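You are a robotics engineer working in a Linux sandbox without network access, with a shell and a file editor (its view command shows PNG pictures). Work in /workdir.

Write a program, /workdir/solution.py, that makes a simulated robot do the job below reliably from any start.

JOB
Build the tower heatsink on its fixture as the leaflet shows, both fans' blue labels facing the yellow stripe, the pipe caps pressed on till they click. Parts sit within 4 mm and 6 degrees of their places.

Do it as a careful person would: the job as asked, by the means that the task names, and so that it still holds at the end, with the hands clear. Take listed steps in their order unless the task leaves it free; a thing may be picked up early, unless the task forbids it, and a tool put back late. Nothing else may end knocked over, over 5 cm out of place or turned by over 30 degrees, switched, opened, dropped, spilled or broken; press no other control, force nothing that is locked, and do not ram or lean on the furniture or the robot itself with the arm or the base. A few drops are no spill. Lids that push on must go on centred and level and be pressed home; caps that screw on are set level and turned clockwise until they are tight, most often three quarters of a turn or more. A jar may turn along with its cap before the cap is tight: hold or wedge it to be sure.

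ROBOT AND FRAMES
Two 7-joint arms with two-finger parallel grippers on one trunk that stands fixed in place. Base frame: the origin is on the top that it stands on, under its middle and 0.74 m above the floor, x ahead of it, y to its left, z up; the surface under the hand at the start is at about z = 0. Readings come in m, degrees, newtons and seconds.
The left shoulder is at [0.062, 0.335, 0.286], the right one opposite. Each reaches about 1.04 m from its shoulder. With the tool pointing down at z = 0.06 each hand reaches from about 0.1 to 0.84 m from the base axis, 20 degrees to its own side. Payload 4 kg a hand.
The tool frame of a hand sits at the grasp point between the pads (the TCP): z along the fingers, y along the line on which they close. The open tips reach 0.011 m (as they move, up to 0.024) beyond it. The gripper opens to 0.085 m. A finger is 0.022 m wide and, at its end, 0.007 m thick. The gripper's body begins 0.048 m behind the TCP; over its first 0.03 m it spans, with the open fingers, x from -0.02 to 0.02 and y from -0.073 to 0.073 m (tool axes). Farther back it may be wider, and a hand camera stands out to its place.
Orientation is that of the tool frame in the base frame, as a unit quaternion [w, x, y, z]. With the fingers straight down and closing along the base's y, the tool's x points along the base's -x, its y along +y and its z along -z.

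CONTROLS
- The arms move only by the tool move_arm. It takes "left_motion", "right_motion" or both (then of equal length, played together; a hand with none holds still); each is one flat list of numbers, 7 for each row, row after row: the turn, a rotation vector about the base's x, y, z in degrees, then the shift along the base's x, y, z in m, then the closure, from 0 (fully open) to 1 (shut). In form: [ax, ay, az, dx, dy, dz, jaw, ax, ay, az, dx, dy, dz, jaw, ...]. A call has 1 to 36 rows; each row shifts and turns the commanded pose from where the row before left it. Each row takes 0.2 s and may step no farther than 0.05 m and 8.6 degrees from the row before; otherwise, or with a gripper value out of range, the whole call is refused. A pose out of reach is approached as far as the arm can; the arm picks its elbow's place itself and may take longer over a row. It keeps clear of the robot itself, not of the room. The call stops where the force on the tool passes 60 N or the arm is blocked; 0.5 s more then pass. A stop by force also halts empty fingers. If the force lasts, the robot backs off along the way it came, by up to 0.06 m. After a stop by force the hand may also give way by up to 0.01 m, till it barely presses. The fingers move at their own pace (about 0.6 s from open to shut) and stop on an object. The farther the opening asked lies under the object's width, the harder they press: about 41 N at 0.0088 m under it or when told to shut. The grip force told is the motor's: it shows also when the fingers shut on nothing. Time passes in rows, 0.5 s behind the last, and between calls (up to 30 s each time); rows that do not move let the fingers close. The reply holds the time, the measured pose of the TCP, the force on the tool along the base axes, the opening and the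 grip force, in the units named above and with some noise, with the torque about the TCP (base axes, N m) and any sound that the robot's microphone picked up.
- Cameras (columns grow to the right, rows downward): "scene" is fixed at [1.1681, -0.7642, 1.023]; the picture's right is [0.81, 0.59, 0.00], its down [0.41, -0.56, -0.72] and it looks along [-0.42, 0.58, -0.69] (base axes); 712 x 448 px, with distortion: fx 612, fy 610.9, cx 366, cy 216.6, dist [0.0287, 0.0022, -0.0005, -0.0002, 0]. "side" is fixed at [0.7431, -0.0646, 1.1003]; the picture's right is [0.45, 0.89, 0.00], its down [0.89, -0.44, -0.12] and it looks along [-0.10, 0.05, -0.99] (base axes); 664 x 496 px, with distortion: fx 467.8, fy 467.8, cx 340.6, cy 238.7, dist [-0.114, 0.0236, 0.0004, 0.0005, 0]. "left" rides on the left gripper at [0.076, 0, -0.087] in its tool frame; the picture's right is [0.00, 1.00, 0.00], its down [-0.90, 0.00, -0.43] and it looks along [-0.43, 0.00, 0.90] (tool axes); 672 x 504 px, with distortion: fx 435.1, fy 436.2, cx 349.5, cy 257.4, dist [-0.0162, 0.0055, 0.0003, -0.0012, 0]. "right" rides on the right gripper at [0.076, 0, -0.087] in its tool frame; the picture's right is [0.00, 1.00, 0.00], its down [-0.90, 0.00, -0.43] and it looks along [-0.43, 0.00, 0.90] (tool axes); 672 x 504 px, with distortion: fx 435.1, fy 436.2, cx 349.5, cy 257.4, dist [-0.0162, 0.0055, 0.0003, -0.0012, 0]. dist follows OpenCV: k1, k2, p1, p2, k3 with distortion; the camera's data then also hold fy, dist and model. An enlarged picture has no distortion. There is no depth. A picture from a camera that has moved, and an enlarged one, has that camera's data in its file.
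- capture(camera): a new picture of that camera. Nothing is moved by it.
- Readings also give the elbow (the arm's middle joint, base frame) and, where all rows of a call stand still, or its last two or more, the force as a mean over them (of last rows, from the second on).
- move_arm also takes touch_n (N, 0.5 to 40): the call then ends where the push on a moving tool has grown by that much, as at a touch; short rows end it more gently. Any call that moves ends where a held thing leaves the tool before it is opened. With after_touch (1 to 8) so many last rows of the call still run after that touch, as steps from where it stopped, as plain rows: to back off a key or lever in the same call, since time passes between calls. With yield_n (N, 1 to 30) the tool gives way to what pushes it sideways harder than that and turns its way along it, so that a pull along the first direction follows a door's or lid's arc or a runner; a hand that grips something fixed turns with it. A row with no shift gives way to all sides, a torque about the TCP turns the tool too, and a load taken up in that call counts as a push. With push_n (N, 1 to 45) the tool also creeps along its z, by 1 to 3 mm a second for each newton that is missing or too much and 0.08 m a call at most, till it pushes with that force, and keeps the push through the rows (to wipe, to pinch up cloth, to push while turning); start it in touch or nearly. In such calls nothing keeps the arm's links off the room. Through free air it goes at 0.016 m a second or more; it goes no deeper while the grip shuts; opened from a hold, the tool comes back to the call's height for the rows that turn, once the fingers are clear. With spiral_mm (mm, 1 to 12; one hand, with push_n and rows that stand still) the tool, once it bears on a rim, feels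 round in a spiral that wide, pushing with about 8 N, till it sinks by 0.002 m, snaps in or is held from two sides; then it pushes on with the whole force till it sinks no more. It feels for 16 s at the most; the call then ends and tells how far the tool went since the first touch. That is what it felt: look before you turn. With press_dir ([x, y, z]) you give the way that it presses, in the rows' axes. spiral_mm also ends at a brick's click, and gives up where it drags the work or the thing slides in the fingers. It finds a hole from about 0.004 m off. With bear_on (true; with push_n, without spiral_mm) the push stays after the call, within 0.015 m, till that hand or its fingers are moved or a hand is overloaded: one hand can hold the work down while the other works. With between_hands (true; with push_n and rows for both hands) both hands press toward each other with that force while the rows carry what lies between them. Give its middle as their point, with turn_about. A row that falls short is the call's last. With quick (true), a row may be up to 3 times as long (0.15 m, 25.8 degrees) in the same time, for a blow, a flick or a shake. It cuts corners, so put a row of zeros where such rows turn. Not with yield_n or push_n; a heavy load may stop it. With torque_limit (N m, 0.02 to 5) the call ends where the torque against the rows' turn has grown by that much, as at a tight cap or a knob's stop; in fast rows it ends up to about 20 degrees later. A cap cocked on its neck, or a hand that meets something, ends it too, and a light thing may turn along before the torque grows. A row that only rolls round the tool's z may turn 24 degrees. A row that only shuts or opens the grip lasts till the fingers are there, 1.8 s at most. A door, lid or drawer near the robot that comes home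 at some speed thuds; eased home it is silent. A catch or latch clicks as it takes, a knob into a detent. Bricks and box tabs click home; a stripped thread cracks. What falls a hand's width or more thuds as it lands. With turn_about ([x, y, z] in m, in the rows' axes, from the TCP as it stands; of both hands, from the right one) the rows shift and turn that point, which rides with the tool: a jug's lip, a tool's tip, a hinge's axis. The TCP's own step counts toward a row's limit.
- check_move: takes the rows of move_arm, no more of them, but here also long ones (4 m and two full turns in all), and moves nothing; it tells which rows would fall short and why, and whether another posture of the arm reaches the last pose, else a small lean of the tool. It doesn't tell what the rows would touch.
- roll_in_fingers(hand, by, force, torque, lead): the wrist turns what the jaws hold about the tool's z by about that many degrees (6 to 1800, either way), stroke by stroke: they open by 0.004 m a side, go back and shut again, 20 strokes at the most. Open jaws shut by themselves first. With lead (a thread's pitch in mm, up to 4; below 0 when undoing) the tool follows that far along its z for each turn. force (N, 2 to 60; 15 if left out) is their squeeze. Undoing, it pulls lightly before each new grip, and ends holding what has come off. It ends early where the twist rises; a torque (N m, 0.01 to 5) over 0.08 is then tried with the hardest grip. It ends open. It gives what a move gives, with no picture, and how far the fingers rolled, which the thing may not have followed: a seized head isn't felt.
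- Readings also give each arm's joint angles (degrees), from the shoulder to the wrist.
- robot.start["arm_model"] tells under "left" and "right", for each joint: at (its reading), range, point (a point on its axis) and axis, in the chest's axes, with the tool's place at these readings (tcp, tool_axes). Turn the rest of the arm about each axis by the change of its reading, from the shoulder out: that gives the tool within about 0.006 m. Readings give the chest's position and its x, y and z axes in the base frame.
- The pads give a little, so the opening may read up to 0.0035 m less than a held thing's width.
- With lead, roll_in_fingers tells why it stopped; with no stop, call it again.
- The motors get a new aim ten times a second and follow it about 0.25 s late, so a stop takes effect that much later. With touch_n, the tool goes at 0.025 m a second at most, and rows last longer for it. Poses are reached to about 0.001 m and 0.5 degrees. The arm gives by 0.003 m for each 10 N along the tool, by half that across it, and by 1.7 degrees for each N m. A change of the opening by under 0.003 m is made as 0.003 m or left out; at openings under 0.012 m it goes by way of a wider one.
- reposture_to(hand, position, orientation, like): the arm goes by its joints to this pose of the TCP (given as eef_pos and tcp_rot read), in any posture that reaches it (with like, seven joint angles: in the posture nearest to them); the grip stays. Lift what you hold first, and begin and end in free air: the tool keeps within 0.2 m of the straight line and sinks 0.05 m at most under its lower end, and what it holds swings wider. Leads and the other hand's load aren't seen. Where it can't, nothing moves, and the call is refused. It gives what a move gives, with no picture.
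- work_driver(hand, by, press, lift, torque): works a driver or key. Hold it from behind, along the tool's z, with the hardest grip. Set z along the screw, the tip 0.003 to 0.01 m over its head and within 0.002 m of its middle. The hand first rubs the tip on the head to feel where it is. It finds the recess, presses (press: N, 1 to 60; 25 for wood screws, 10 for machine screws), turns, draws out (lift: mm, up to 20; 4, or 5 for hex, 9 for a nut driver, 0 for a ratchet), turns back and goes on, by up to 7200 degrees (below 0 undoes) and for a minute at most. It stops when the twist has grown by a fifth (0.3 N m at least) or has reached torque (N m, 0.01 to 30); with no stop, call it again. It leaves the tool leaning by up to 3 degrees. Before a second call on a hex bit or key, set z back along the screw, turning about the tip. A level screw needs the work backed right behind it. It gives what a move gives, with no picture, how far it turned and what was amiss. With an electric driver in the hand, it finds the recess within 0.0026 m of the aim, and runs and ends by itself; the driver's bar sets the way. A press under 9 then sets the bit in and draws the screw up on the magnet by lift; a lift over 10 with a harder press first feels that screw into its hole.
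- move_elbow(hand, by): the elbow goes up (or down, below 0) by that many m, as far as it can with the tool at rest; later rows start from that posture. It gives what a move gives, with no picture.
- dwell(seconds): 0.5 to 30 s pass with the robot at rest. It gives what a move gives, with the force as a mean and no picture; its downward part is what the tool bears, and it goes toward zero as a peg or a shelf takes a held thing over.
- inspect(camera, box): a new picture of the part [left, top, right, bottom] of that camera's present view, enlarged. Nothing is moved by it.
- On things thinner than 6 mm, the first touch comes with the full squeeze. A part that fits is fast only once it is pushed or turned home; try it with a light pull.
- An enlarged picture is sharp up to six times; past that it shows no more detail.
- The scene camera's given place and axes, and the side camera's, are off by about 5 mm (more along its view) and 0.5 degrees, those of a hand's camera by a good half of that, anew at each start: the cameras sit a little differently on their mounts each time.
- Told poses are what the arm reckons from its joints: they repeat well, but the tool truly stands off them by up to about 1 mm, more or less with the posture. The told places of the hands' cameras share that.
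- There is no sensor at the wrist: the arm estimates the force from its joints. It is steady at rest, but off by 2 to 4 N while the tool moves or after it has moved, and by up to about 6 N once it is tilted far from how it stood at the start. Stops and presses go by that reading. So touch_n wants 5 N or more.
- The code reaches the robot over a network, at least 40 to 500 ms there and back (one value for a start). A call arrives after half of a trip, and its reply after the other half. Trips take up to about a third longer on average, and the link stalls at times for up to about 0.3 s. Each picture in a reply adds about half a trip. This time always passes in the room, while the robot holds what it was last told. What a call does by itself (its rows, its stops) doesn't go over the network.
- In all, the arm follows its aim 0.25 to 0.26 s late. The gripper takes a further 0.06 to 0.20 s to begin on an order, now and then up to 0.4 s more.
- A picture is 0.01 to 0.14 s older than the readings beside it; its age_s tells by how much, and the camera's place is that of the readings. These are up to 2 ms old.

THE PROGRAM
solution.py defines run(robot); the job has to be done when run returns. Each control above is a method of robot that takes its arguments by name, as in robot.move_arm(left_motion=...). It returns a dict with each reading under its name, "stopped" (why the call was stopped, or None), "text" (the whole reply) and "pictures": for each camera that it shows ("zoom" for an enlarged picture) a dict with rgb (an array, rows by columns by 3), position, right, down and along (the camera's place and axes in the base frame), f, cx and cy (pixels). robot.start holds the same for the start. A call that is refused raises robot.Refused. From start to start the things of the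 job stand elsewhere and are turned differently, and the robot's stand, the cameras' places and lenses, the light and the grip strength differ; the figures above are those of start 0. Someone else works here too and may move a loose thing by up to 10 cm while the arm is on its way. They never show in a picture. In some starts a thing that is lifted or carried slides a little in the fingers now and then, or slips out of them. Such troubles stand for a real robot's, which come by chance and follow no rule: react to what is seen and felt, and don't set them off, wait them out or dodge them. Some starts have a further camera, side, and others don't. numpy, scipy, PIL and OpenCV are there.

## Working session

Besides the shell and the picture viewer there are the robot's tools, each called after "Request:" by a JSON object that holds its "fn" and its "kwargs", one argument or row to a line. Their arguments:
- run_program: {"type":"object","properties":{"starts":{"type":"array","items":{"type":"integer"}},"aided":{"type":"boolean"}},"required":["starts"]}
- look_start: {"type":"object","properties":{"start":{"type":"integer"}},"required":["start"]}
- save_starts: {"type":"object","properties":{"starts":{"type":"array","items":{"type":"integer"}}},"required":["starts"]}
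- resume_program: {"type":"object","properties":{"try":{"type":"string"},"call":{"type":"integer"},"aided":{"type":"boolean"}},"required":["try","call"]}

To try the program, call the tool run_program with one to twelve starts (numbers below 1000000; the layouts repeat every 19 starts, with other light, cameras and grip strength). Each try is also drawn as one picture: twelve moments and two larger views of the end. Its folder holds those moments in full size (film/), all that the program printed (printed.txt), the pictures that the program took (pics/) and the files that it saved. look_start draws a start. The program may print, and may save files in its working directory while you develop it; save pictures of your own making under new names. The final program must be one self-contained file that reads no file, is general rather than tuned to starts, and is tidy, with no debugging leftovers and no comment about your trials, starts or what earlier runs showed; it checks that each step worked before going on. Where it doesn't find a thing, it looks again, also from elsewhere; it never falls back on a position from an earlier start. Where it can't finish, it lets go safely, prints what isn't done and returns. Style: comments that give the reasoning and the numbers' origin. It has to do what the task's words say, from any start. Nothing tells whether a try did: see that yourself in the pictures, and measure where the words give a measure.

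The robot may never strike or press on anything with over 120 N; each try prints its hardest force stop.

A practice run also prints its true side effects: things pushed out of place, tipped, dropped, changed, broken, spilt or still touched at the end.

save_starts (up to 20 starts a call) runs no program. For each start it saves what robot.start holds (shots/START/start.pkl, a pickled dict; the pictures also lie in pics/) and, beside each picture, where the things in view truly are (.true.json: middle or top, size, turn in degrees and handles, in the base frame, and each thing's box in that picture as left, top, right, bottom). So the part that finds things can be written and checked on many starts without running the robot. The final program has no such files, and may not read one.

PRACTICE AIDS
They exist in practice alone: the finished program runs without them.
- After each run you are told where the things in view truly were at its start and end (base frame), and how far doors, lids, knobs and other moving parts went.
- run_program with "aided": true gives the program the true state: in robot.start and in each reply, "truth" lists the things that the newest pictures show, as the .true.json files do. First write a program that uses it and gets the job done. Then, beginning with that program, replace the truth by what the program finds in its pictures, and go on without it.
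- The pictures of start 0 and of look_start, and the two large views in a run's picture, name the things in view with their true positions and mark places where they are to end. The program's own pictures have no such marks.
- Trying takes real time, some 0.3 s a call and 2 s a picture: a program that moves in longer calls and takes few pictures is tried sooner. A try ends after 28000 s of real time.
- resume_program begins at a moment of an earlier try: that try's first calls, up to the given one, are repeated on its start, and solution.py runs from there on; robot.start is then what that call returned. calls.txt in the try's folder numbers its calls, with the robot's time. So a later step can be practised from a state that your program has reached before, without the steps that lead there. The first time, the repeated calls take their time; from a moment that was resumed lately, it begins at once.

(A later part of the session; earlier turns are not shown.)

```bash
cd /workdir && cat dev/p1_geometry.py dev/p2_vision.py
```

```text
import copy
from collections import defaultdict

import numpy as np
from scipy import fft, ndimage, optimize
from scipy.spatial.transform import Rotation

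MM = 0.001
X, Y, Z = np.eye(3)

# ------------------------------------------------------------------ poses
# A pose is a 4 x 4 matrix.  Angles are in degrees and lengths in m, unless marked as mm.

DOWN = np.diag([-1.0, 1.0, -1.0])       # the tool's axes with the fingers straight down


def turn(vector):
    return Rotation.from_rotvec(vector, degrees=True).as_matrix()


def turn_vector(matrix):
    return Rotation.from_matrix(matrix).as_rotvec(degrees=True)


def unit(v):
    return v / np.maximum(np.linalg.norm(v, axis=-1, keepdims=True), 1e-12)


def pose(position=(0, 0, 0), rotation=np.eye(3)):
    T = np.eye(4)
    T[:3, :3], T[:3, 3] = rotation, position
    return T


def flat_pose(position, yaw):
    return pose(position, turn(Z * yaw))


def inverse(T):
    return pose(-T[:3, :3].T @ T[:3, 3], T[:3, :3].T)


def apply(T, points):
    return np.asarray(points, float) @ T[:3, :3].T + T[:3, 3]


def shifted(T, shift):
    return pose(T[:3, 3] + shift, T[:3, :3])


def yaw_of(T):
    return np.degrees(np.arctan2(T[1, 0], T[0, 0]))


def wrap(angle, period=360.0):
    return (angle + period / 2) % period - period / 2


def attitude(yaw, lean=0.0):
    """Fingers down.  The camera is on the side -x at yaw 0, -y at 90, +x at 180 and +y at 270.
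    A lean tips the fingers toward the camera's side; at 25 degrees the camera looks straight down."""
    return turn(Z * yaw) @ DOWN @ turn(Y * lean)


def to_angles(R, middle):
    """A tool attitude as (swing about x, swing about y, yaw).  The yaw is counted within half a turn
    of the middle of the wrist's range, so going straight between two triples never passes its stop."""
    axis = np.cross(-Z, R[:, 2])
    swing = unit(axis) * np.degrees(np.arctan2(np.linalg.norm(axis), -R[2, 2]))
    return np.array([swing[0], swing[1], middle + wrap(yaw_of(turn(-swing) @ R @ DOWN) - middle)])


def from_angles(angles):
    return turn([angles[0], angles[1], 0]) @ attitude(angles[2])


# ------------------------------------------------------------------ the gripper (from its data sheet)

OPEN = 0.085
CAMERA = pose([0.076, 0, -0.0875], turn(Y * -25.5) @ np.array([[0, -1, 0], [1, 0, 0], [0, 0, 1.0]]))


def facing(point, rotation, distance):
    """The tool's pose, in this attitude, at which its camera looks at the point from that far."""
    camera = pose(rotation=rotation) @ CAMERA
    return pose(point - camera[:3, 2] * distance - camera[:3, 3], rotation)


def tip_reach(width):
    """How far the fingertips stand beyond the TCP.  They swing on links 57 mm long, which gives
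    the stated 11 mm when open and 24 mm when shut."""
    across = 0.0376 - (OPEN - width) / 2
    return min(0.024, 0.011 + np.sqrt(0.05715 ** 2 - across ** 2) - 0.043)


def finger_boxes(width):
    """Boxes (low corner, high corner; tool frame) round the pads and the links behind them."""
    tip, half = tip_reach(width), width / 2
    boxes = []
    for low, high in (([-0.0118, half - 0.001, tip - 0.039], [0.0118, half + 0.015, tip + 0.001]),
                      ([-0.016, half, tip - 0.06], [0.016, half + 0.035, tip - 0.037]),
                      ([-0.021, 0, -0.1], [0.021, 0.073, -0.048])):
        boxes += [(low, high), ([low[0], -high[1], low[2]], [high[0], -low[1], high[2]])]
    return np.array(boxes)


def hand_balls(width):
    """Balls (centre in the tool's frame, radius) round the knuckles, the palm, the wrist and the camera."""
    return np.array([[0, s * (width / 2 + 0.018), -0.035, 0.02] for s in (-1, 1)]
                    + [[0, s * 0.03, -0.065, 0.03] for s in (-1, 1)]
                    + [[0, 0, -0.11, 0.045], [0, 0, -0.17, 0.05], [0, 0, -0.25, 0.06], [0.076, 0, -0.1, 0.033]])


# ------------------------------------------------------------------ pictures

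class View:
    """A picture of a hand's camera, taken with the TCP at `tcp`.  `mount` corrects where the camera
    sits on the hand; `width` is the gripper's opening, which tells what the fingers hide."""

    def __init__(self, picture, tcp, mount, width):
        # The camera's axes come with one more decimal than the tool's quaternion.
        axes = np.stack([picture["right"], picture["down"], picture["along"]], 1)
        self.tool = pose(tcp, Rotation.from_matrix(axes).as_matrix() @ CAMERA[:3, :3].T)
        self.pose = self.tool @ CAMERA @ mount
        self.width = width
        self.rgb = np.asarray(picture["rgb"], np.float32)
        self.grey = np.median(self.rgb)
        self.size = np.array(self.rgb.shape[1::-1])
        self.focal = np.array([picture["f"], picture.get("fy", picture["f"])])
        self.centre = np.array([picture["cx"], picture["cy"]])
        self.dist = picture.get("dist")

    @property
    def eye(self):
        return self.pose[:3, 3]

    def _distort(self, q):
        if self.dist is None:
            return q
        k1, k2, p1, p2, k3 = self.dist
        x, y = q[..., 0], q[..., 1]
        r2 = np.minimum(x * x + y * y, 4.0)
        gain = 1 + r2 * (k1 + r2 * (k2 + r2 * k3))
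        return np.stack([x * gain + 2 * p1 * x * y + p2 * (r2 + 2 * x * x),
                         y * gain + p1 * (r2 + 2 * y * y) + 2 * p2 * x * y], -1)

    def project(self, points):
        local = (points - self.eye) @ self.pose[:3, :3]
        return self._distort(local[..., :2] / np.maximum(local[..., 2:], 1e-3)) * self.focal + self.centre

    def rays(self, pixels):
        seen = (np.asarray(pixels, float) - self.centre) / self.focal
        q = seen
        for _ in range(5):
            q = q + seen - self._distort(q)
        return unit(np.concatenate([q, np.ones_like(q[..., :1])], -1) @ self.pose[:3, :3].T)

    def at_height(self, pixels, z):
        rays = self.rays(pixels)
        return self.eye + rays * ((z - self.eye[2]) / rays[..., 2:])

    def pixel_size(self, points):
        return np.maximum((points - self.eye) @ self.pose[:3, 2], 1e-3) / self.focal[0]

    def sees(self, points):
        """Which points lie in the picture and not behind this hand's fingers."""
        pixels = self.project(points)
        free = np.all((pixels > 2) & (pixels < self.size - 3), -1)
        to_tool = inverse(self.tool)
        eye = apply(to_tool, self.eye)
        way = apply(to_tool, points) - eye + 1e-9
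        for low, high in finger_boxes(self.width):
            a, b = (low - eye) / way, (high - eye) / way
            enter, leave = np.minimum(a, b).max(-1), np.maximum(a, b).min(-1)
            free &= ~((enter < leave) & (enter < 0.995))
        return free

    def colour(self, pixels):
        where = [pixels[..., 1], pixels[..., 0]]
        return np.stack([ndimage.map_coordinates(self.rgb[..., c], where, order=1, mode="nearest")
                         for c in range(3)], -1)

    def colour_at(self, T, points):
        return self.colour(self.project(apply(T, points)))

    def only_copper(self):
        """The picture with copper light and all else black.  Nothing else on the bench is redder than
        grey, so the reddest of what is not plainly copper tells the camera's colour cast."""
        red, green, blue = np.moveaxis(ndimage.gaussian_filter(self.rgb, (1, 1, 0)) + 10, -1, 0)
        cast = max(1.0, np.percentile((red / green)[red < 1.28 * green], 90))
        redness = red / cast - green - 0.2 * np.maximum(green - blue, 0)        # the last term drops the yellow stripe
        redness = ndimage.grey_closing(redness, int(0.006 * self.focal[0] / self.eye[2]) | 1)      # fills highlights
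        view = copy.copy(self)
        view.rgb = np.repeat(np.clip(6 * redness, 0, 100)[..., None], 3, -1)
        return view

    def plan(self, z, step):
        """The picture as a map of the level plane at height z: points, colours, what is in sight."""
        corners = self.at_height(self.size * np.array([[0, 0], [0, 1], [1, 0], [1, 1]]), z)[:, :2]
        low = np.maximum(corners.min(0), self.eye[:2] - 0.45)
        high = np.minimum(corners.max(0), self.eye[:2] + 0.45)
        xs, ys = np.meshgrid(*[np.arange(a, b, step) for a, b in zip(low, high)], indexing="ij")
        points = np.stack([xs, ys, np.full_like(xs, z)], -1)
        return points, self.colour(self.project(points)), self.sees(points)


def edge_field(image, blur):
    """Edges as complex numbers: the angle is twice that of the gradient (counted from the first
    image axis), so light-dark and dark-light are alike; the size runs up to 1 for any clear edge,
    so that black parts count as much as shiny ones."""
    a = ndimage.gaussian_filter(image, (blur, blur, 0), order=(1, 0, 0)) * blur
    b = ndimage.gaussian_filter(image, (blur, blur, 0), order=(0, 1, 0)) * blur
    power = (a * a + b * b).sum(-1)
    floor = max(4 * np.median(power), 0.02 * np.percentile(power, 90), 2.0)
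    field = ((a + 1j * b) ** 2).sum(-1) / (power + floor)
    return field * np.sqrt((power + 1e-6) / (ndimage.maximum_filter(power, 2 * int(1.5 * blur) + 1) + 1e-6))


def image_normals(view, points, tangents):
    pixels = view.project(points)
    along = unit(view.project(points + 1e-4 * tangents) - pixels)
    return pixels, along[..., ::-1] * [1, -1]


def scan(view, outline, z, yaws, least, step=1.25 * MM):
    """Level poses at height z, best first, at which the outline lies on edges of the picture."""
    points, image, seen = view.plan(z, step)
    field = edge_field(image, 1.0) * ndimage.binary_erosion(seen, iterations=2)
    model, tangents, _ = outline(np.array([0, 0, 1.0]))
    model, tangents = (v[np.abs(model[:, 2]) < 1.5 * MM] for v in (model, tangents))
    size = [fft.next_fast_len(n + int(0.12 / step)) for n in seen.shape]
    spectrum = fft.fft2(field.astype(np.complex64), size)
    best, best_yaw = np.full(seen.shape, -1.0), np.zeros(seen.shape)
    for yaw in yaws:
        R = turn(Z * yaw)
        cells, t = np.round((model @ R.T)[:, :2] / step).astype(int), tangents @ R.T
        stamp = np.zeros(size, np.complex64)
        np.add.at(stamp, tuple(cells.T), -(t[:, 0] + 1j * t[:, 1]) ** 2 / len(t))
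        score = fft.ifft2(spectrum * np.conj(fft.fft2(stamp))).real[:seen.shape[0], :seen.shape[1]]
        best_yaw[score > best] = yaw
        best = np.maximum(best, score)
    peaks = np.argwhere((best == ndimage.maximum_filter(best, 11)) & (best > least))
    peaks = sorted(map(tuple, peaks), key=lambda cell: -best[cell])
    return [flat_pose(points[cell], best_yaw[cell]) for cell in peaks]


def ranked(views, outline, poses, blur=0.7 * MM):
    """Many poses near each other, in the order of how well their outline lies on edges of the
    pictures.  Each line counts alike, as it is the short ones that fix a long part lengthwise."""
    middle = len(poses) // 2
    scores = 1e-6 * (np.arange(len(poses)) == middle)
    for view in views:
        model, tangents, line = outline(apply(inverse(poses[middle]), view.eye))
        placed = apply(poses[middle], model)
        keep = np.flatnonzero(view.sees(placed))
        if len(keep) < 8:
            continue
        keep = keep[::1 + len(keep) // 160]
        model, tangents, line = model[keep], tangents[keep], line[keep]
        weight = 1 / np.maximum(np.bincount(line)[line], 5)
        field = edge_field(view.rgb, max(1.0, blur / np.median(view.pixel_size(placed))))
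        for first in range(0, len(poses), 2000):
            chunk = poses[first:first + 2000]
            turned = chunk[:, :3, :3].transpose(0, 2, 1)
            pixels, normals = image_normals(view, model @ turned + chunk[:, None, :3, 3], tangents @ turned)
            cells = np.clip(np.round(pixels).astype(int), 0, view.size - 1)
            wanted = (normals[..., 1] - 1j * normals[..., 0]) ** 2
            scores[first:first + 2000] += (field[cells[..., 1], cells[..., 0]] * wanted).real @ weight
    return poses[np.argsort(-scores)]


def moves(rows):
    """Poses from rows of x, y, z (mm) and turns about them (degrees)."""
    poses = np.tile(np.eye(4), (len(rows), 1, 1))
    poses[:, :3, :3], poses[:, :3, 3] = turn(rows[:, 3:]), rows[:, :3] * MM
    return poses


def variations(T, frame, **spans):
    """Poses round T.  spans: x, y, z (mm) and rx, ry, rz (degrees) as (half range, step), meant in
    the axes and about the origin of `frame`."""
    axes = [np.arange(-spans[k][0], spans[k][0] + 1e-6, spans[k][1]) if k in spans else [0.0]
            for k in ("x", "y", "z", "rx", "ry", "rz")]
    return frame @ moves(np.stack(np.meshgrid(*axes, indexing="ij"), -1).reshape(-1, 6)) @ inverse(frame) @ T


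def home_in(views, outline, guess, stray):
    """A search in all six freedoms, too many for a grid: poses are strewn round the guess, then ever
    closer round the best ones, while the pictures are blurred less and less."""
    chance, best = np.random.default_rng(0), guess[None]
    for share, blur in ((1, 2.5), (0.4, 2.0), (0.25, 1.4), (0.12, 1.0), (0.06, 0.7)):
        poses = best[np.arange(3000) % len(best)] @ moves(chance.normal(size=(3000, 6)) * stray * share)
        poses[1500] = best[0]
        best = ranked(views, outline, poses, blur * MM)[:40]
    return best[0]


def nearest_edges(view, points, tangents, reach):
    """Looks across each model edge, up to `reach` to both sides, for the edge in the picture.
    Gives where it is (pixels), the direction across it, and whether there is a clear one."""
    pixels, normals = image_normals(view, points, tangents)
    span = np.maximum(reach / view.pixel_size(points), 2.0)[:, None]
    offsets = np.arange(-np.ceil(span.max()) - 3, np.ceil(span.max()) + 3.1, 0.5)
    line = pixels[:, None] + offsets[:, None] * normals[:, None]
    sideways = (normals[:, ::-1] * [1, -1])[:, None]
    profile = sum(view.colour(line + k * sideways) for k in (-1, 0, 1)) / 3
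    # Blur acts on the light, not on its gamma-coded value; left coded, bright faces seem too large.
    light = (profile / 255) ** 2.2
    profile = 255 / 2.2 * light / (light.mean((1, 2), keepdims=True) + 1e-4) ** (1.2 / 2.2)
    slope = np.linalg.norm(ndimage.gaussian_filter1d(profile, 1.6, axis=1, order=1), axis=-1) * 2
    peak = (slope >= np.roll(slope, 1, 1)) & (slope >= np.roll(slope, -1, 1)) & (np.abs(offsets) <= span)
    merit = peak * np.sqrt(slope) * (1 - 0.6 * (offsets / span) ** 2)
    at, rows = np.clip(merit.argmax(1), 1, len(offsets) - 2), np.arange(len(points))
    before, top, after = slope[rows, at - 1], slope[rows, at], slope[rows, at + 1]
    fine = np.clip(0.5 * (after - before) / np.maximum(2 * top - before - after, 1e-6), -1, 1)
    clear = (merit.max(1) > 0) & (top > 3.0)        # grain alone gives slopes of 1 to 2 grey levels a pixel
    return pixels + (offsets[at] + 0.5 * fine)[:, None] * normals, normals, clear


class Fit:
    """An outline drawn onto the edges of one or more pictures.

    slack: how far the pose may stray from the guess (standard deviations: x, y, z in mm, then turns
    about them in degrees), in the axes of `frame`; 0 holds that freedom fixed.
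    Results: pose; support, the share of the outline in sight that lies on edges, each line or ring
    counting alike; weakest, the same for the second worst line alone (a part of another length, or
    one that is mistaken by a hole, misses at two lines at least)."""

    def __init__(self, views, outline, guess, slack, frame=None, reaches=(2.0, 1.0, 0.5)):
        self.views, self.outline, self.pose = views, outline, guess
        self.support = self.weakest = 0.0
        frame = pose(guess[:3, 3]) if frame is None else frame
        for reach in reaches:
            if not self._match(reach * MM):
                return
            self._solve(guess, frame, np.asarray(slack, float), reach)
        if self._match(reaches[-1] * MM):
            hit = self.clear & (np.abs(self._errors(self.pose)) < self.limit)
            shares = sorted(hit[self.line == n].mean() for n in set(self.line) if np.sum(self.line == n) > 3)
            if len(shares) >= 2 * len(views):
                self.support, self.weakest = np.mean(shares), shares[2 * len(views) - 1]

    def _match(self, reach):
        self.matches, marks = [], []
        for number, view in enumerate(self.views):
            model, tangents, line = self.outline(apply(inverse(self.pose), view.eye))
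            seen = view.sees(apply(self.pose, model))
            if seen.sum() < 8:
                return False
            points = apply(self.pose, model[seen])
            pixels, normals, clear = nearest_edges(view, points, tangents[seen] @ self.pose[:3, :3].T, reach)
            self.matches.append((view, model[seen], pixels, normals))
            limit = np.maximum(0.6 * reach, 0.9 * view.pixel_size(points)) / MM
            marks.append((line[seen] + 100 * number, clear, limit))
        self.line, self.clear, self.limit = map(np.concatenate, zip(*marks))
        return True

    def _errors(self, T):
        """How far each point lies from its edge, in mm at the part's distance."""
        errors = []
        for view, model, pixels, normals in self.matches:
            points = apply(T, model)
            errors.append(((view.project(points) - pixels) * normals).sum(-1) * view.pixel_size(points) / MM)
        return np.concatenate(errors)

    def _solve(self, guess, frame, slack, reach):
        def placed(v):
            return frame @ pose(v[:3] * MM, turn(v[3:])) @ inverse(frame) @ guess

        so_far = inverse(frame) @ self.pose @ inverse(guess) @ frame
        v = np.concatenate([so_far[:3, 3] / MM, turn_vector(so_far[:3, :3])])
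        free = np.flatnonzero(slack)
        noise = 0.5         # mm a point: far more than its scatter, since neighbours share their errors
        for _ in range(5):
            e = self._errors(placed(v))
            J = np.stack([(self._errors(placed(v + 0.01 * np.eye(6)[k])) - e) / 0.01 for k in free], 1)
            weight = self.clear / (1 + (e / (0.25 * reach)) ** 2) ** 2 / noise ** 2
            v[free] -= np.linalg.solve(J.T @ (J * weight[:, None]) + np.diag(slack[free] ** -2),
                                       J.T @ (weight * e) + v[free] / slack[free] ** 2)
        self.pose = placed(v)


# ------------------------------------------------------------------ outlines
# An outline gives, for an eye in the part's frame, points on its visible edges, their tangents and
# the number of the line that each belongs to.  The helpers' arguments are in mm.

def segment(a, b, spacing=2.5):
    a, b = np.array(a, float), np.array(b, float)
    shares = np.linspace(0, 1, max(2, int(np.linalg.norm(b - a) / spacing) + 1))[:, None]
    return (a + shares * (b - a)) * MM, np.tile(unit(b - a), (len(shares), 1))


def ring(centre, radius, count=24):
    angle = np.arange(count) * 2 * np.pi / count
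    outward = np.stack([np.cos(angle), np.sin(angle), 0 * angle], 1)
    return (np.array(centre) + radius * outward) * MM, np.cross(Z, outward)


def sides(half_x, half_y, z=0.0, corner=1.5):
    """The four straight sides of a level rectangle, without its corners."""
    x, y = half_x - corner, half_y - corner
    return ([segment([s * half_x, -y, z], [s * half_x, y, z]) for s in (-1, 1)]
            + [segment([-x, s * half_y, z], [x, s * half_y, z]) for s in (-1, 1)])


def joined(pieces):
    points, tangents = zip(*pieces)
    return np.concatenate(points), np.concatenate(tangents), np.repeat(range(len(points)), [len(p) for p in points])


def fixed_outline(pieces):
    edges = joined(pieces)
    return lambda eye: edges


def laid(outline, upright):
    """The outline in another frame, in which the part's own frame has the pose `upright`."""
    def edges(eye):
        points, tangents, line = outline(apply(inverse(upright), eye))
        return apply(upright, points), tangents @ upright[:3, :3].T, line
    return edges


def flanks(eye, low, high, spacing=2.5):
    """The two lines along which the eye grazes a cylinder or cone on the z axis; low and high are
    its ends as (z, radius)."""
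    eye = eye / MM
    away, bearing = np.hypot(eye[0], eye[1]), np.arctan2(eye[1], eye[0])
    at_eye = low[1] + (high[1] - low[1]) * (eye[2] - low[0]) / (high[0] - low[0])
    if abs(at_eye) >= away:
        return []
    lines = []
    for angle in bearing + np.array([-1, 1]) * np.arccos(at_eye / away):
        outward = np.array([np.cos(angle), np.sin(angle), 0])
        lines.append(segment(low[1] * outward + low[0] * Z, high[1] * outward + high[0] * Z, spacing))
    return lines


def arc(eye, z, radius, toward, count=24):
    """The half of a rim that is turned toward the eye (toward = 1) or away from it (-1)."""
    points, tangents = ring([0, 0, z], radius, count)
    keep = toward * (unit(points[:, :2]) @ unit(eye[:2] + 1e-9)) > 0.2
    return points[keep], tangents[keep]
```

```bash
cd /workdir && cat dev/p3_fixture.py dev/p4_parts.py
```

```text
# ------------------------------------------------------------------ the fixture

FIXTURE_TOP = 0.018
FIXTURE = fixed_outline(sides(69.3, 79.3) + [segment([57.3, -75, 0], [57.3, 75, 0])] * 2)
STRIPE = segment([63, -70, 0], [63, 70, 0], 10)[0]
SOCKETS = np.array([[x * 25.3, y * 31.5, 6.0] for x in (-1, 1) for y in (-1, 1)]) * MM


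def find_fixture(view):
    """The fixture's pose to a few mm: the middle of its top, x toward the yellow stripe."""
    for guess in scan(view, FIXTURE, FIXTURE_TOP, np.arange(0, 180, 2), 0.2)[:5]:
        for T in (guess, guess @ flat_pose([0, 0, 0], 180)):
            r, g, b = np.median(view.colour(view.project(apply(T, STRIPE))), 0)
            if b < 0.7 * min(r, g) and r > 0.8 * g:
                return Fit([view], FIXTURE, T, [5, 5, 0, 0, 0, 3], reaches=(4.0, 2.0)).pose
    return None


def find_sockets(view, guess):
    """The dark hex sockets of the four locator screws, as pixels; None unless all four are clear."""
    radius = 0.85 * MM / view.pixel_size(guess[:3, 3])
    grey = view.rgb.mean(-1)
    darkness = ndimage.gaussian_filter(ndimage.grey_closing(grey, size=int(3 * radius) | 1) - grey, radius / 2)
    poses = variations(guess, guess, x=(9, 0.5), y=(9, 0.5), z=(6, 3), rz=(2, 0.5))
    points = SOCKETS @ poses[:, :3, :3].transpose(0, 2, 1) + poses[:, None, :3, 3]
    pixels = view.project(points)
    found = ndimage.map_coordinates(darkness, [pixels[..., 1], pixels[..., 0]], order=1)
    best = np.argmax(np.log(found + 1).sum(1))
    if found[best].min() < 8 or not view.sees(points[best]).all():
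        return None
    centres = []
    for centre in pixels[best]:
        for _ in range(4):
            near = np.round(centre) + np.mgrid[-12:13, -12:13].reshape(2, -1).T
            level, away = view.colour(near).mean(-1), np.linalg.norm(near - centre, axis=1) / radius
            dark, light = level[away < 1.7].min(), np.median(level[(away > 1.7) & (away < 2.3)])
            weight = np.maximum(0.3 * dark + 0.7 * light - level, 0) * (away < 1.7) + 1e-9
            centre = weight @ near / weight.sum()
        centres.append(centre)
    return np.array(centres)


def calibrate(sightings, guess):
    """Where the camera truly sits on the hand, from the sockets as seen in several postures.
    Gives that correction, the fixture's pose as this arm reckons it, and the misfit in mm."""
    def unknowns(v):
        return pose(v[:3] * MM, turn(v[3:6])), guess @ flat_pose(v[6:9] * MM, v[9])

    def misfit(v):
        mount, fixture = unknowns(v)
        points, errors = apply(fixture, SOCKETS), []
        for view, pixels in sightings:
            view.pose = view.tool @ CAMERA @ mount
            errors.append((view.project(points) - pixels) * view.pixel_size(points)[:, None] / MM)
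        return np.ravel(errors)

    # Sockets are seen to 0.15 mm; the mount is good to 3 mm and 0.4 degrees, the height to 1 mm.
    spread = np.array([3, 3, 3, 0.4, 0.4, 0.4, 20, 20, 1, 5])
    v = optimize.least_squares(lambda v: np.concatenate([misfit(v) / 0.15, v / spread]), np.zeros(10), loss="soft_l1", f_scale=2).x
    return (*unknowns(v), np.sqrt(np.mean(misfit(v) ** 2)))


# ------------------------------------------------------------------ the parts
# A part's frame has its origin in the middle of its top, y along its row of holes and z up; a
# fan's x points out of its label.  The sizes (mm) were measured on the parts.

HOLES = (33, 11, -11, -33)
MAT = 0.006             # the top of the two mats that the parts are laid out on
RAILS = 0.014           # the top of the two rails that hold the thin bracket off its mat


def holes(radius=4.4):
    return [ring([0, y, 0], radius) for y in HOLES]


def pipe_tip(eye):
    return [ring([0, 0, 0], 1.05, 16)] + (flanks(eye, (-7, 4), (-0.5, 1.5), 0.8) or [arc(eye, -7, 4, -1, 32)])


def standing_pipe(eye):
    """Its foot is left out, being sunk in the rack or the base."""
    return joined(pipe_tip(eye) + flanks(eye, (-90, 4), (-8, 4), 5))


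def whole_pipe(eye):
    return joined(pipe_tip(eye) + flanks(eye, (-149, 4), (-8, 4), 5) + [arc(eye, -151, 3.9, 1, 40)])


def pipe_side(eye):
    """A lying pipe, as far as it looks copper: its rim mirrors the ground."""
    tip = joined(flanks(eye, (-7, 3.7), (-0.3, 1.4), 0.8) + [arc(eye, 0.2, 1, 1, 12)])[:2]
    return joined([tip, *flanks(eye, (-149, 3.7), (-8, 3.7), 5), arc(eye, -152, 3.5, 1, 40)])


def quarters(radius):
    return list(zip(*(np.split(v, 4) for v in ring([0, 0, 0], radius, 40))))


CAP_TOP = quarters(6.55)        # its side mirrors the ground


def whole_cap(eye):
    return joined(CAP_TOP + [arc(eye, -21, 7.7, 1, 32)])


def cap_side(eye):
    """A lying cap.  Its closed end is chamfered, and the other one shows the bore."""
    top = ring([0, 0, 0], 6.55, 40) if eye[2] > 0.03 else arc(eye, 0, 6.55, 1, 40)
    bore = [ring([0, 0, -21], 4.3, 24), arc(eye, -21, 7.7, -1, 40)] if eye[2] < -0.05 else []
    return joined(flanks(eye, (-20, 7.8), (-2, 7.8), 1.5) + [top, arc(eye, -2, 7.8, 1, 40), arc(eye, -21, 7.7, 1, 40)] + bore)


def on_face(side, y, z, radius, count):
    """A circle on one of a fan's two faces."""
    points, tangents = (v[:, [2, 0, 1]] for v in ring([y, z, side * 12.5], radius, count))
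    return points, tangents


FAN_TOP = ([segment([s * 12.5, -33, 0], [s * 12.5, 33, 0]) for s in (-1, 1)]
           + [segment([-11, s * 39.8, -4.3], [11, s * 39.8, -4.3], 1.5) for s in (-1, 1)])


def fan_outline(eye):
    if abs(eye[0]) < 0.03:
        return joined(FAN_TOP)
    side = np.sign(eye[0])
    return joined(FAN_TOP + [segment([side * 12.5, s * 40, -8], [side * 12.5, s * 40, -68]) for s in (-1, 1)]
                  + [on_face(side, 0, -40, 15, 32)] + [on_face(side, s * 34.6, -5.4, 2.2, 8) for s in (-1, 1)])


def is_blue(colour):
    r, g, b = np.moveaxis(colour, -1, 0)
    return (b > 1.6 * r) & (b > 1.25 * g)


def shows_label(view, fan):
    """Whether the face on the fan's +x side is the one with the label.  That is blue all over,
    while the hub on the other face has only a blue ring."""
    spots = np.concatenate([on_face(1, 0, -40, radius, 12)[0] for radius in (2, 4, 6, 8, 10)])
    return is_blue(view.colour(view.project(apply(fan, spots)))).mean() > 0.8


def copper(colours):
    """0 to 1: how much redder than blue a colour is.  All else on the bench is grey, green or blue."""
    r, g, b = np.moveaxis(colours, -1, 0)
    return np.clip(4 * np.minimum(r - b, 2 * (r - 0.8 * g)) / (r + b + 20), 0, 1)


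class Grip:
    """A way to hold a part.  width: the part between the pads; spare: further opening to get round
    it; depth: fingertips below its frame; offset: fingertips from its middle toward the hand's own
    end; across: and to one side; short: how much sooner they may touch the ground (all mm); lean: of
    the hand toward that end (degrees).
    A grip with `then` only serves to set the part down so that it can be taken better.  For that the
    hand leans outward by the first angle, with its camera turned from the top by the second."""

    def __init__(self, width, spare, depth, offset=0, lean=0, across=0, short=None, then=None):
        self.width, self.opening, self.depth = width * MM, (width + spare) * MM, depth * MM
        self.tips = np.array([offset, across, -depth]) * MM
        self.short = (short or max(1.5, 0.3 * depth)) * MM
        self.lean, self.then = lean, then

    def tool(self, yaw):
        """The tool's pose in the part's frame."""
        R = attitude(yaw, self.lean)
        return pose(turn(Z * yaw) @ self.tips - R[:, 2] * tip_reach(self.width), R)


def shifting(width, spare, depth, *offsets, short=None):
    """Upright grips that move a part, as it is, to where there is more room."""
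    return [Grip(width, spare, depth, offset, short=short, then=(0, 0)) for offset in (0, *offsets)]


class Kind:
    """A sort of part, standing upright.
    half: half its size in x and y; height: from its foot to its top (mm);
    seat: its top above the fixture's top once it is built in (the lowest one of its sort; mm);
    sure: the least support and weakest line at which a fit counts as this part;
    rim, bores: its edges; the pipes hide the bores once it is built in;
    outline, in_hand: outlines to use instead while it stands loose and while it is held;
    shade: a test of its top's colour, given the picture's middle grey and that of the ground round it;
    stray: how far it may be from where a picture from high above puts it, as `slack` in Fit."""

    def __init__(self, name, half, height, seat, grips, sure, rim=(), bores=(), outline=None, in_hand=None,
                 shade=None, stray=(7, 7, 12, 8, 12, 4)):
        self.name, self.grips, self.sure, self.shade, self.stray = name, grips, sure, shade, np.array(stray)
        self.outline = outline or fixed_outline([*rim, *bores])
        self.held_outline = in_hand or self.outline
        self.rim_outline = fixed_outline(rim) if rim else outline
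        self.half, self.height, self.seat = np.array(half) * MM, height * MM, seat * MM
        self.round = half[0] == half[1] < 10
        self.standing, self.upright, self.fallen = self, np.eye(4), []

    def after_a_fall(self, half, height, grips, sure, upright=np.eye(4), outline=None, **more):
        """The same part resting on another side, with a frame of its own that has z up.  `upright` is
        the standing part's frame in that one, needed where it is built in without being set down."""
        state = Kind(self.name, half, height, 0, grips, sure, outline=outline and laid(outline, upright), **more)
        state.standing, state.upright = self, upright
        self.fallen.append(state)
        return state

    def looks_right(self, view, T):
        spots = np.array([[x, y, 0] for x in (-0.6, 0.6) for y in (-0.55, 0, 0.55)]) * [*self.half, 0]
        spots[:, 0] = np.clip(spots[:, 0], -0.01, 0.01)
        around = view.colour_at(T, ring([0, 0, 0], 1.35 * self.half[1] / MM)[0]).mean(1)
        top = np.median(view.colour_at(T, spots), 0)
        return self.shade is None or self.shade(top, view.grey, np.percentile(around, 60))

    def matches(self, fit):
        return fit.support >= self.sure[0] and fit.weakest >= self.sure[1]


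# The pipes stand up to 128 mm above a part's seat, but the palm is only 71 mm behind the fingertips.
# So the low parts are held near one end with the hand leaning outward, which lets it take them all
# the way down.  The depths keep the pads' lower corners off what lies beneath.  Further grips are
# for when a neighbour is in a finger's way, or the bracket has left its rails.
UPRIGHT = (6, 6, 12, 0, 0, 0)
BASE = Kind("base block", (19, 42), 24, 24, [Grip(38, 16, 15), Grip(38, 8, 10, 22), Grip(38, 8, 10, -22)], (0.7, 0.3),
            sides(19, 42), holes(4.1), shade=lambda top, grey, _: top[0] > 1.1 * top[2] or top.min() > 1.2 * grey)
PIPE = Kind("heat pipe", (4, 4), 152, 156, [Grip(8, 20, 36)], (0.6, 0.3),
            outline=standing_pipe, in_hand=whole_pipe, stray=UPRIGHT)
BRACKET = Kind("spring bracket", (19, 64), 3, 27,
               [Grip(38, 14, 3, 44, 38), *shifting(38, 14, 3.5, 30, -30, short=2)], (0.6, 0.2),
               sides(19, 64, corner=10) + [ring([0, y, 11], 4.7) for y in (-58, 58)], holes())
CRADLE = Kind("fan cradle", (52, 52), 27, 54, [Grip(44, 10, 2.5, 21, 35), *shifting(44, 10, 12, 20, -20)], (0.62, 0.0),
              sides(22, 52)[:2] + sides(22, 52, corner=3)[2:]
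              + [segment([s * 52, -44, 2], [s * 52, 44, 2], 4) for s in (-1, 1)], holes(),
              shade=lambda top, grey, _: top.mean() < 1.15 * grey and not is_blue(top))
FIN = Kind("fin pack", (22, 52), 14, 70, [Grip(44, 10, 7.5, 36, 22), *shifting(44, 10, 8, 38, -38)], (0.7, 0.3),
           sides(22, 52), holes(4.3), shade=lambda top, grey, _: top.mean() > 0.95 * grey and not is_blue(top))
FAN = Kind("fan", (12.5, 40), 80, 124, [Grip(80, 5, 25)], (0.55, 0.0), FAN_TOP, outline=fan_outline,
           shade=lambda top, grey, _: top.mean() < 1.4 * grey and not is_blue(top))
COVER = Kind("top cover", (52, 52), 18, 138, [Grip(36, 16, 6), *shifting(36, 10, 6, 30, -30)], (0.7, 0.3),
             sides(18, 50, corner=8), holes(), shade=lambda top, *_: is_blue(top))
CAP = Kind("pipe cap", (8, 8), 21, 159, [Grip(15.6, 14, 14)], (0.8, 0.6), CAP_TOP, in_hand=whole_cap,
           shade=lambda top, _, around: top.mean() > 1.08 * around, stray=UPRIGHT)

# A lying pipe, cap or fan is taken with the hand leaning toward its top end.  Once the part is turned
# upright, the hand then points a little downward, clear of the bench and with its camera on top.
LYING_PIPE = PIPE.after_a_fall(
    (4, 76), 4, [Grip(8, 16, 2.6, -16, -15, short=3), *shifting(8, 16, 5, 45, short=3)], (0.54, 0.5),
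    pose(Y * 0.076, turn(X * -90)), pipe_side, rim=sides(3.7, 74)[:2], stray=(6, 18, 12, 9, 0, 3))
LYING_CAP = CAP.after_a_fall(
    (7.8, 10.5), 7.8, [Grip(15.6, 12, 2.5, -3.5, -20, short=2), *shifting(15.6, 12, 5, short=3)], (0.7, 0.4),
    pose(Y * 0.0105, turn(X * -90)), cap_side, rim=sides(7.8, 10.5), shade=CAP.shade, stray=(6, 6, 10, 4, 0, 10))
LYING_FAN = FAN.after_a_fall(
    (40, 40), 25, [Grip(80, 5, 16, -15, -20, then=(70, 0)), *shifting(80, 5, 12)], (0.6, 0.2),
    rim=sides(40, 40, corner=6) + [ring([0, 0, 0], 15, 32)],
    bores=[ring([x, y, 0], 2.2, 8) for x in (-34.6, 34.6) for y in (-34.6, 34.6)], stray=(7, 7, 10, 10, 10, 4))

# The others are stood on the bench leaning past their balance, and tip onto the right side when let
# go: by 50 degrees from an edge, and by 55 + 62 degrees from upside down.  The cover is too wide for
# the fingers and is then pinched by one of its lips, which are 3 mm thick and 6 mm high.
TIP, FLIP = (50, 90), (62, 180)
FIN.after_a_fall((7, 52), 44, [Grip(14, 14, 14, offset, then=TIP) for offset in (0, 25)], (0.65, 0.4),
                 rim=sides(7, 52), shade=lambda top, *_: top.max() < 1.25 * top.min(), stray=(7, 7, 6, 1, 1, 4))
BASE.after_a_fall((12, 42), 38, [Grip(24, 14, 14, then=TIP)], (0.8, 0.5), rim=sides(12, 42), shade=BASE.shade)
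BASE.after_a_fall((19, 42), 24, [Grip(38, 12, 8, 22, 55, then=FLIP)], (0.8, 0.5), rim=sides(19, 42),
                  shade=lambda top, *_: copper(top) > 0.5)
BRACKET.after_a_fall((19, 64), 14, [Grip(38, 14, 2, 44, 55, then=FLIP)], (0.7, 0.3),
                     rim=sides(19, 64, corner=10), bores=holes())
COVER.after_a_fall((52, 52), 12, [Grip(3, 14, -8, 30, 55, across, then=FLIP) for across in (-50, 50)], (0.7, 0.3),
                   rim=sides(52, 52, corner=7)[2:] + sides(50.5, 46, 6)[:2], bores=holes(), shade=CRADLE.shade)
CAP.after_a_fall((8, 8), 21, [Grip(15.6, 14, 9, then=(60, 0))], (0.8, 0.6),
                 rim=quarters(7.6) + quarters(4.3), stray=UPRIGHT)

HALF_TURN = flat_pose([0, 0, 0], 180)
SOFT = (3.0, 2.0, 1.7)      # reaches for the soft edges of a lying pipe's colour


# ------------------------------------------------------------------ finding parts

def pipe_candidates(view):
    """Places where a copper streak rises from the bench as a standing pipe would."""
    points, _, seen = view.plan(MAT, 2 * MM)
    redness = ndimage.gaussian_filter(copper(view.rgb), 1.5)
    score = np.zeros(seen.shape)
    heights = np.arange(0.036, 0.152, 0.008)
    for z in heights:
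        pixels = view.project(points + z * Z)
        score += ndimage.map_coordinates(redness, [pixels[..., 1], pixels[..., 0]], order=1) / len(heights)
    peaks = np.argwhere((score == ndimage.maximum_filter(score, 15)) & (score > 0.5))
    return [pose(points[cell] + PIPE.height * Z) for cell in sorted(map(tuple, peaks), key=lambda c: -score[c])]


def fit_near(kind, view, guess, span, outline=None):
    """Fits a part within `span` mm of the guess, at about its height and slant."""
    outline, frame = outline or kind.outline, pose(guess[:3, 3])
    if kind.round:          # their edges are small and close together, so the search has to be fine
        near = ranked([view], outline, variations(guess, frame, x=(span, 0.4), y=(span, 0.4)), 0.3 * MM)[0]
        return Fit([view], outline, near, [3, 3, 0, 0, 0, 0], reaches=(0.7, 0.5))
    if kind is LYING_PIPE:
        return Fit([view.only_copper()], kind.rim_outline, guess, [2, 0, 0, 0, 0, 2], guess, SOFT)
    near = ranked([view], outline, variations(guess, frame, x=(span, 1), y=(span, 1), rz=(span / 2, 1)))[0]
    return Fit([view], outline, near, [3, 3, 1.5, 0.3, 0.3, 3])


def lying_pipe_candidates(view):
    """Poses along which the picture is copper, with the share of the length that is."""
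    view, axis = view.only_copper(), segment([0, -82, 0], [0, 82, 0])[0]
    guesses = scan(view, LYING_PIPE.rim_outline, MAT + LYING_PIPE.height, np.arange(0, 180, 1.5), 0.15)[:30]
    guesses = [slid for T in guesses for slid in variations(T, T, y=(60, 4))]       # its flanks do not fix it lengthwise
    shares = [np.average(view.colour_at(T, axis)[:, 0] > 25, weights=0.2 - np.abs(axis[:, 1])) for T in guesses]
    return [(share, T) for share, T in zip(shares, guesses) if share > 0.55]


def find(kind, view, in_sight):
    """Parts of this kind in a picture from high above, best first: how well each fits, and its pose.
    A level one that is in full sight gets over 0.62, one that is askew still about 0.4."""
    if kind is LYING_PIPE:
        found, apart = sorted(lying_pipe_candidates(view), key=lambda pair: -pair[0]), 0.075
        found = [(share, T) for share, T in found if in_sight(view.eye, T)]
    else:
        if kind is PIPE:
            guesses = pipe_candidates(view)
        else:
            outline, z = kind.rim_outline if kind is LYING_CAP else kind.outline, RAILS if kind is BRACKET else MAT
            guesses = scan(view, outline, z + kind.height, [0] if kind.round else np.arange(0, 180, 3), 0.25)
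        guesses = [T for T in guesses[:150] if kind.looks_right(view, T) and in_sight(view.eye, T)]
        fits = sorted((fit_near(kind, view, T, 4) for T in guesses[:12]), key=lambda fit: -fit.support - 0.3 * fit.weakest)
        for fit in fits[:4]: log("survey", kind.name, kind.half / MM, six(fit.pose), quality(fit))  # dev
        found, apart = [(fit.support, fit.pose) for fit in fits if fit.support > 0.38], 1.8 * kind.half[0]
    kept = []
    for support, T in found:
        if all(np.linalg.norm(T[:2, 3] - other[:2, 3]) > apart for _, other in kept):
            kept.append((support, T))
    return kept


def fit_askew(kind, views, guess):
    """Fits a part that has come to rest near the guess, maybe at another height or on a slant.
    It takes pictures from several sides, for one alone tells little of either."""
    reaches = (1.2, 0.7, 0.5) if kind.half[0] < 0.01 else (3.0, 2.0, 1.0, 0.5)
    if kind is LYING_PIPE:
        views, reaches = [view.only_copper() for view in views], SOFT
    starts = [home_in(views, kind.outline, guess, kind.stray)]
    if kind in (LYING_PIPE, LYING_CAP):         # either end may be the top
        starts.append(home_in(views, kind.outline, starts[0] @ HALF_TURN, kind.stray * [0.3, 0.7, 0.3, 0.3, 0, 0.3]))
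    fits = [Fit(views, kind.outline, T, np.minimum(kind.stray, 5), T, reaches) for T in starts]
    log("ends", [quality(f) for f in fits])  # dev
    return max(fits, key=lambda fit: fit.support)


def way_out(views, pipe):
    """The shift that draws a lying pipe out from under the rim of the cradle or the cover, if it lies there."""
    axis = np.arange(-0.07, 0.071, 0.005)[:, None] * Y
    bare = np.median([view.only_copper().colour_at(pipe, axis)[:, 0] for view in views], 0) > 25
    hidden = 0.005 * (bare.argmax() - bare[::-1].argmax())
    return pipe[:3, 1] * (hidden + 0.025 * np.sign(hidden)) * (abs(hidden) > 0.007)
```

```bash
cd /workdir && cat dev/p5_hand.py dev/debug.py dev/inject.py
```

```text
# ------------------------------------------------------------------ moving a hand

CROSSING = 0.195        # the tallest things, the tower's pipes, end at 0.174 m; all crosses above this


class Trouble(Exception):
    """Something did not work; the text tells what."""


class Setback(Trouble):
    """A trouble after which the step can be begun again."""


class Load:
    """A part in the fingers.  held: its pose in the tool's frame; origin: where it was taken from;
    hang: how far it can reach below the TCP."""

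    def __init__(self, kind, grip, held, origin):
        self.kind, self.grip, self.held, self.origin = kind, grip, held, origin
        self.hang = max(np.linalg.norm(apply(held, [0, 0, -kind.height])), 0.03)


class Hand:
    def __init__(self, robot, name):
        self.robot, self.name = robot, name
        self.side = 1 if name == "left" else -1
        self.inward = 180 - 90 * self.side          # the yaw with the camera toward the bench's middle
        self.middle = 180 - 25 * self.side          # the wrist's mid-range when reaching to the fixture
        self.mount = np.eye(4)
        self.opening = OPEN
        self.load = None
        self.clicks = 0
        self.reply = robot.start
        self.aim = self.pose                        # where the rows sent so far should have put the tool

    def reading(self, name):
        return np.array(self.reply[f"{self.name}_{name}"], float)

    @property
    def pose(self):
        return pose(self.reading("eef_pos"), Rotation.from_quat(np.roll(self.reading("tcp_rot"), -1)).as_matrix())

    @property
    def width(self):
        return float(self.reading("gripper_width"))

    def offset(self, target):
        """Distance (m) and angle (degrees) from the measured pose to a target."""
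        gap = inverse(self.pose) @ target
        return np.linalg.norm(gap[:3, 3]), np.linalg.norm(turn_vector(gap[:3, :3]))

    def _rows(self, start, end, step):
        first, last = to_angles(start[:3, :3], self.middle), to_angles(end[:3, :3], self.middle)
        shift, swing = end[:3, 3] - start[:3, 3], last - first
        count = max(np.linalg.norm(shift) / (step or 0.028), (np.linalg.norm(swing[:2]) + abs(swing[2])) / 5)
        shares = np.linspace(0, 1, max(1, int(np.ceil(count))) + 1)
        if step is None:        # eased at both ends; the fastest row is 1.5 times the mean one
            shares = shares ** 2 * (3 - 2 * shares)
        turns = [from_angles(first + swing * share) for share in shares]
        return [[*turn_vector(turns[k + 1] @ turns[k].T), *shift * (shares[k + 1] - shares[k])]
                for k in range(len(shares) - 1)]

    def move(self, *targets, opening=None, step=None, rest=1, **options):
        """Goes straight through the targets, in even rows of `step` if that is given.
        Tells whether it got through without a stop."""
        if opening is not None:
            self.opening = min(opening, OPEN)
        distance, angle = self.offset(self.aim)
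        if distance > 2 * MM or angle > 1:
            self.aim = self.pose
        rows = []
        for target in targets:
            rows += self._rows(self.aim, target, step)
            self.aim = target
        rows += [[0] * 6] * rest
        for first in range(0, len(rows), 36):
            motion = [float(v) for row in rows[first:first + 36] for v in (*row, 1 - self.opening / OPEN)]
            self.reply = self.robot.move_arm(**{f"{self.name}_motion": motion}, **options)
            log_move(self, options)  # dev
            sounds = self.reply["text"].partition("heard:")[2].partition("\n")[0]
            self.clicks += "snap" in sounds or "click" in sounds
            if self.reply["stopped"]:
                self.aim = self.pose
                break
        if self.load and (self.width < self.load.grip.width - 4 * MM or "left the tool" in str(self.reply["stopped"])):
            name, self.load = self.load.kind.name, None
            raise Setback(f"the {name} slipped out of the fingers")
        return not self.reply["stopped"]

    def go(self, *targets, **options):
        """A move through free air, which has to arrive."""
        through = self.move(*targets, **options)
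        if through and self.offset(targets[-1])[0] > 0.005:       # as after a press, which leaves the aim too low
            through = self.move(targets[-1], rest=3)
        distance, angle = self.offset(targets[-1])
        if not through or distance > 0.01 or angle > 5:
            raise Setback(f"the {self.name} arm was held up ({self.reply['stopped'] or 'out of reach'})")

    def nudge(self, shift, **options):
        """Adds a shift to whatever was asked last, also under load."""
        self.aim = self.pose
        return self.move(shifted(self.aim, shift), **options)

    def settle(self, target):
        """Goes to the target and makes up what a long move has left over.  The joints stick and slip
        by about 0.6 mm, so nothing finer is asked for, and only part of the gap is sent at a time."""
        self.go(target, rest=2)
        for _ in range(3):
            gap = target[:3, 3] - self.pose[:3, 3]
            if np.abs(gap[:2]).max() < 0.7 * MM and abs(gap[2]) < 1.2 * MM:
                break
            self.aim = shifted(target, -0.6 * gap)
            self.go(target)

    def travel(self, target, wary=False, **options):
        """Up, across above everything, and down to the target; if wary, feeling its way down."""
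        shoulder = self.reading("joint angles")[:3]
        if not self.load and (abs(shoulder[0]) > 90 or shoulder[1] < -15 or abs(shoulder[2]) > 100):
            self.park()         # passing close to the shoulder has wound the arm up toward its stops
        level = CROSSING + (self.load.hang if self.load else 0.03)
        wary = wary and target[2, 3] < level
        here, over = self.pose, shifted(target, Z * max(0, level - target[2, 3]))
        way = [shifted(here, Z * max(0, level - here[2, 3])), over]
        self.go(*way, *[target] * (not wary), rest=2, **options)
        if wary and self.feel(target, 5 * MM, 10, rest=2):
            raise Setback(f"the {self.name} hand met something on its way down")

    def reach(self, target, opening=OPEN):
        """Takes the empty hand to a pose, feeling its way once it is low; tells whether it got there."""
        try:
            distance, angle = self.offset(target)
            if distance > 0.11 or angle > 20 or target[2, 3] > CROSSING:
                self.travel(target, wary=True, opening=opening)
            else:
                self.feel(target, 5 * MM, 10, rest=2, opening=opening)
            distance, angle = self.offset(target)
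            if distance < 0.01 and angle < 5 and not self.reply["stopped"]:
                return True
        except Setback as setback:
            print("Setback:", setback)
        self.withdraw(0, 0.04, step=0.01, rest=3)
        return False

    def feel(self, target, step, force=7, rest=0, **options):
        """Goes to the target in rows of `step` until it feels a touch; tells whether it felt one."""
        return not self.move(target, step=step, rest=rest, touch_n=force, **options)

    def lower(self, depth, step, force=7):
        return self.feel(shifted(self.aim, -Z * depth), step, force)

    def rise(self, height, **options):
        self.go(shifted(self.pose, Z * height), **options)

    def withdraw(self, level, least=0.0, **options):
        """Takes the empty hand up to that level, or as near to it as the arm reaches."""
        self.move(shifted(self.pose, Z * max(least, level - self.pose[2, 3])), **options)

    def set_opening(self, opening):
        self.move(opening=opening, rest=4)

    def let_go(self):
        opening, self.load = self.load.grip.opening, None
        self.set_opening(opening)

    def park(self):
        """Aside and out of the other arm's way, elbow up and wrist in the middle of its range."""
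        self.withdraw(0.35)
        self.reply = self.robot.reposture_to(
            hand=self.name, position=[0.45, 0.34 * self.side, 0.35], like=[0, 20, 0, 95, 0, 65, 0],
            orientation=[float(v) for v in np.roll(Rotation.from_matrix(attitude(180)).as_quat(), 1)])
        self.aim = self.pose

    def look(self, point=None, radius=0.0):
        """A picture of this hand's camera; with a point, enlarged to `radius` round it."""
        picture = None
        if point is not None:
            lens = self.robot.start["pictures"][self.name]
            local = apply(inverse(self.pose @ CAMERA @ self.mount), point)
            size = np.array(lens["rgb"].shape[1::-1])
            half = size / size[1] * radius * lens["f"] / local[2]
            if np.all(2 * half < size):
                centre = np.clip(local[:2] / local[2] * lens["f"] + [lens["cx"], lens["cy"]], half, size - half)
                box = [int(v) for v in (*(centre - half), *(centre + half))]
                picture = self.robot.inspect(camera=self.name, box=box)["pictures"]["zoom"]
        if picture is None:
            picture = self.robot.capture(camera=self.name)["pictures"][self.name]
        log_picture(self, picture)  # dev
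        return View(picture, self.pose[:3, 3], self.mount, self.width)

    def look_from(self, point, rotation, distance, radius=1.0, aside=0.0):
        """A picture from that far in that attitude, or from as near to there as the hand gets."""
        self.reach(facing(point + aside, rotation, distance))
        return self.look(point, radius)


import pickle
from PIL import Image, ImageDraw
np.set_printoptions(suppress=True, precision=2, linewidth=200)
_N = [0]; _S = []
def six(T): return np.round(np.concatenate([T[:3, 3] * 1e3, turn_vector(T[:3, :3])]), 1)
def quality(f): return f"q {f.support:.2f}/{f.weakest:.2f}"
def log(*a):
    a = list(a)
    if a and isinstance(a[-1], Job):
        j = a.pop(); _S.append(dict(time=a[-1], mounts={h.name: h.mount.tolist() for h in j.tower}, tower={h.name: T.tolist() for h, T in j.tower.items()}, active=j.active.name))
        pickle.dump(_S, open("state.pkl", "wb"))
    if a and isinstance(a[-1], Fit):
        fit, kind, view = a.pop(), a.pop(), a.pop()
        I = Image.fromarray((255 * (view.rgb / 255) ** 0.8).astype(np.uint8)); D = ImageDraw.Draw(I)
        P = apply(fit.pose, fit.outline(apply(inverse(fit.pose), view.eye))[0])
        for (u, v), s in zip(view.project(P), view.sees(P)): D.rectangle([u - .5, v - .5, u + .5, v + .5], fill=(255, 0, 0) if s else (255, 255, 0))
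        I.save(f"o{_N[0]:03d}_{a[0]}.jpg", quality=88); a.append(f"#{_N[0]}")
    with open("log.txt", "a") as f: print(*a, file=f)
def log_move(h, options):
    r = h.reply
    extra = [l[:260] for l in r["text"].split("\n") if not l.startswith(("left_", "right_", "time", "chest", "left joints", "right joints"))]
    with open("log.txt", "a") as f:
        print("      mv", h.name[0], r["time"], h.reading("eef_pos") * 1e3, "d", np.round((h.pose[:3, 3] - h.aim[:3, 3]) * 1e3, 1), "F", h.reading("force"), "w", round(h.width * 1e3, 1),
              "q", np.round(h.reading("joint angles")).astype(int), options or "", extra or "", file=f)
def log_picture(h, p):
    _N[0] += 1
    pickle.dump(dict(p, tcp=h.pose[:3, 3], mount=h.mount, width=h.width), open(f"v{_N[0]:03d}.pkl", "wb"))

def drop(job, hand, place, share):
    load, kind = hand.load, hand.load.kind
    target = shifted(job.seat(kind, hand, place), Z * 0.1) @ inverse(load.held)
    level = CROSSING + load.hang
    here = hand.pose
    a, b = shifted(here, Z * (level - here[2, 3])), shifted(target, Z * (level - target[2, 3]))
    rows = hand._rows(here, a, None) + hand._rows(a, b, None)
    k = int(share * len(rows))
    rows = rows[:k + 4][:36]
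    jaw = 1 - min(OPEN, load.grip.width + 0.012) / OPEN
    motion = [float(v) for i, row in enumerate(rows) for v in (*row, 1.0 if i < k else jaw)]
    hand.reply = hand.robot.move_arm(**{f"{hand.name}_motion": motion})
    hand.load = None; hand.aim = hand.pose
    log("DROP", kind.name, round(share, 2), "from", six(load.origin)[:3], "at", six(hand.pose)[:3], hand.reply["text"].partition("heard:")[2][:20])
    raise Setback("dropped on purpose")

def run(robot):
    job = Job(robot); job.prepare()
    rng = np.random.default_rng(int(abs(robot.start["left_eef_pos"][0]) * 1e4) + SEED)
    plan = {k: rng.uniform(*PLAN[k]) for k in PLAN}
    put = Job.put
    def put2(self, hand, place):
        if self.done in plan:
            drop(self, hand, place, plan.pop(self.done))
        put(self, hand, place)
    Job.put = put2
    for kind, *place in STEPS[:LAST]:
        log("----", kind.name, place, job.active.reply["time"], job)
        try:
            job.build(kind, np.array(place) * MM)
        except Trouble as t:
            log("FAILED", t); print("FAILED", job.done, t); job.clear_away(job.active)
        job.done += 1
    job.clear_away(job.active); job.active.park()
```

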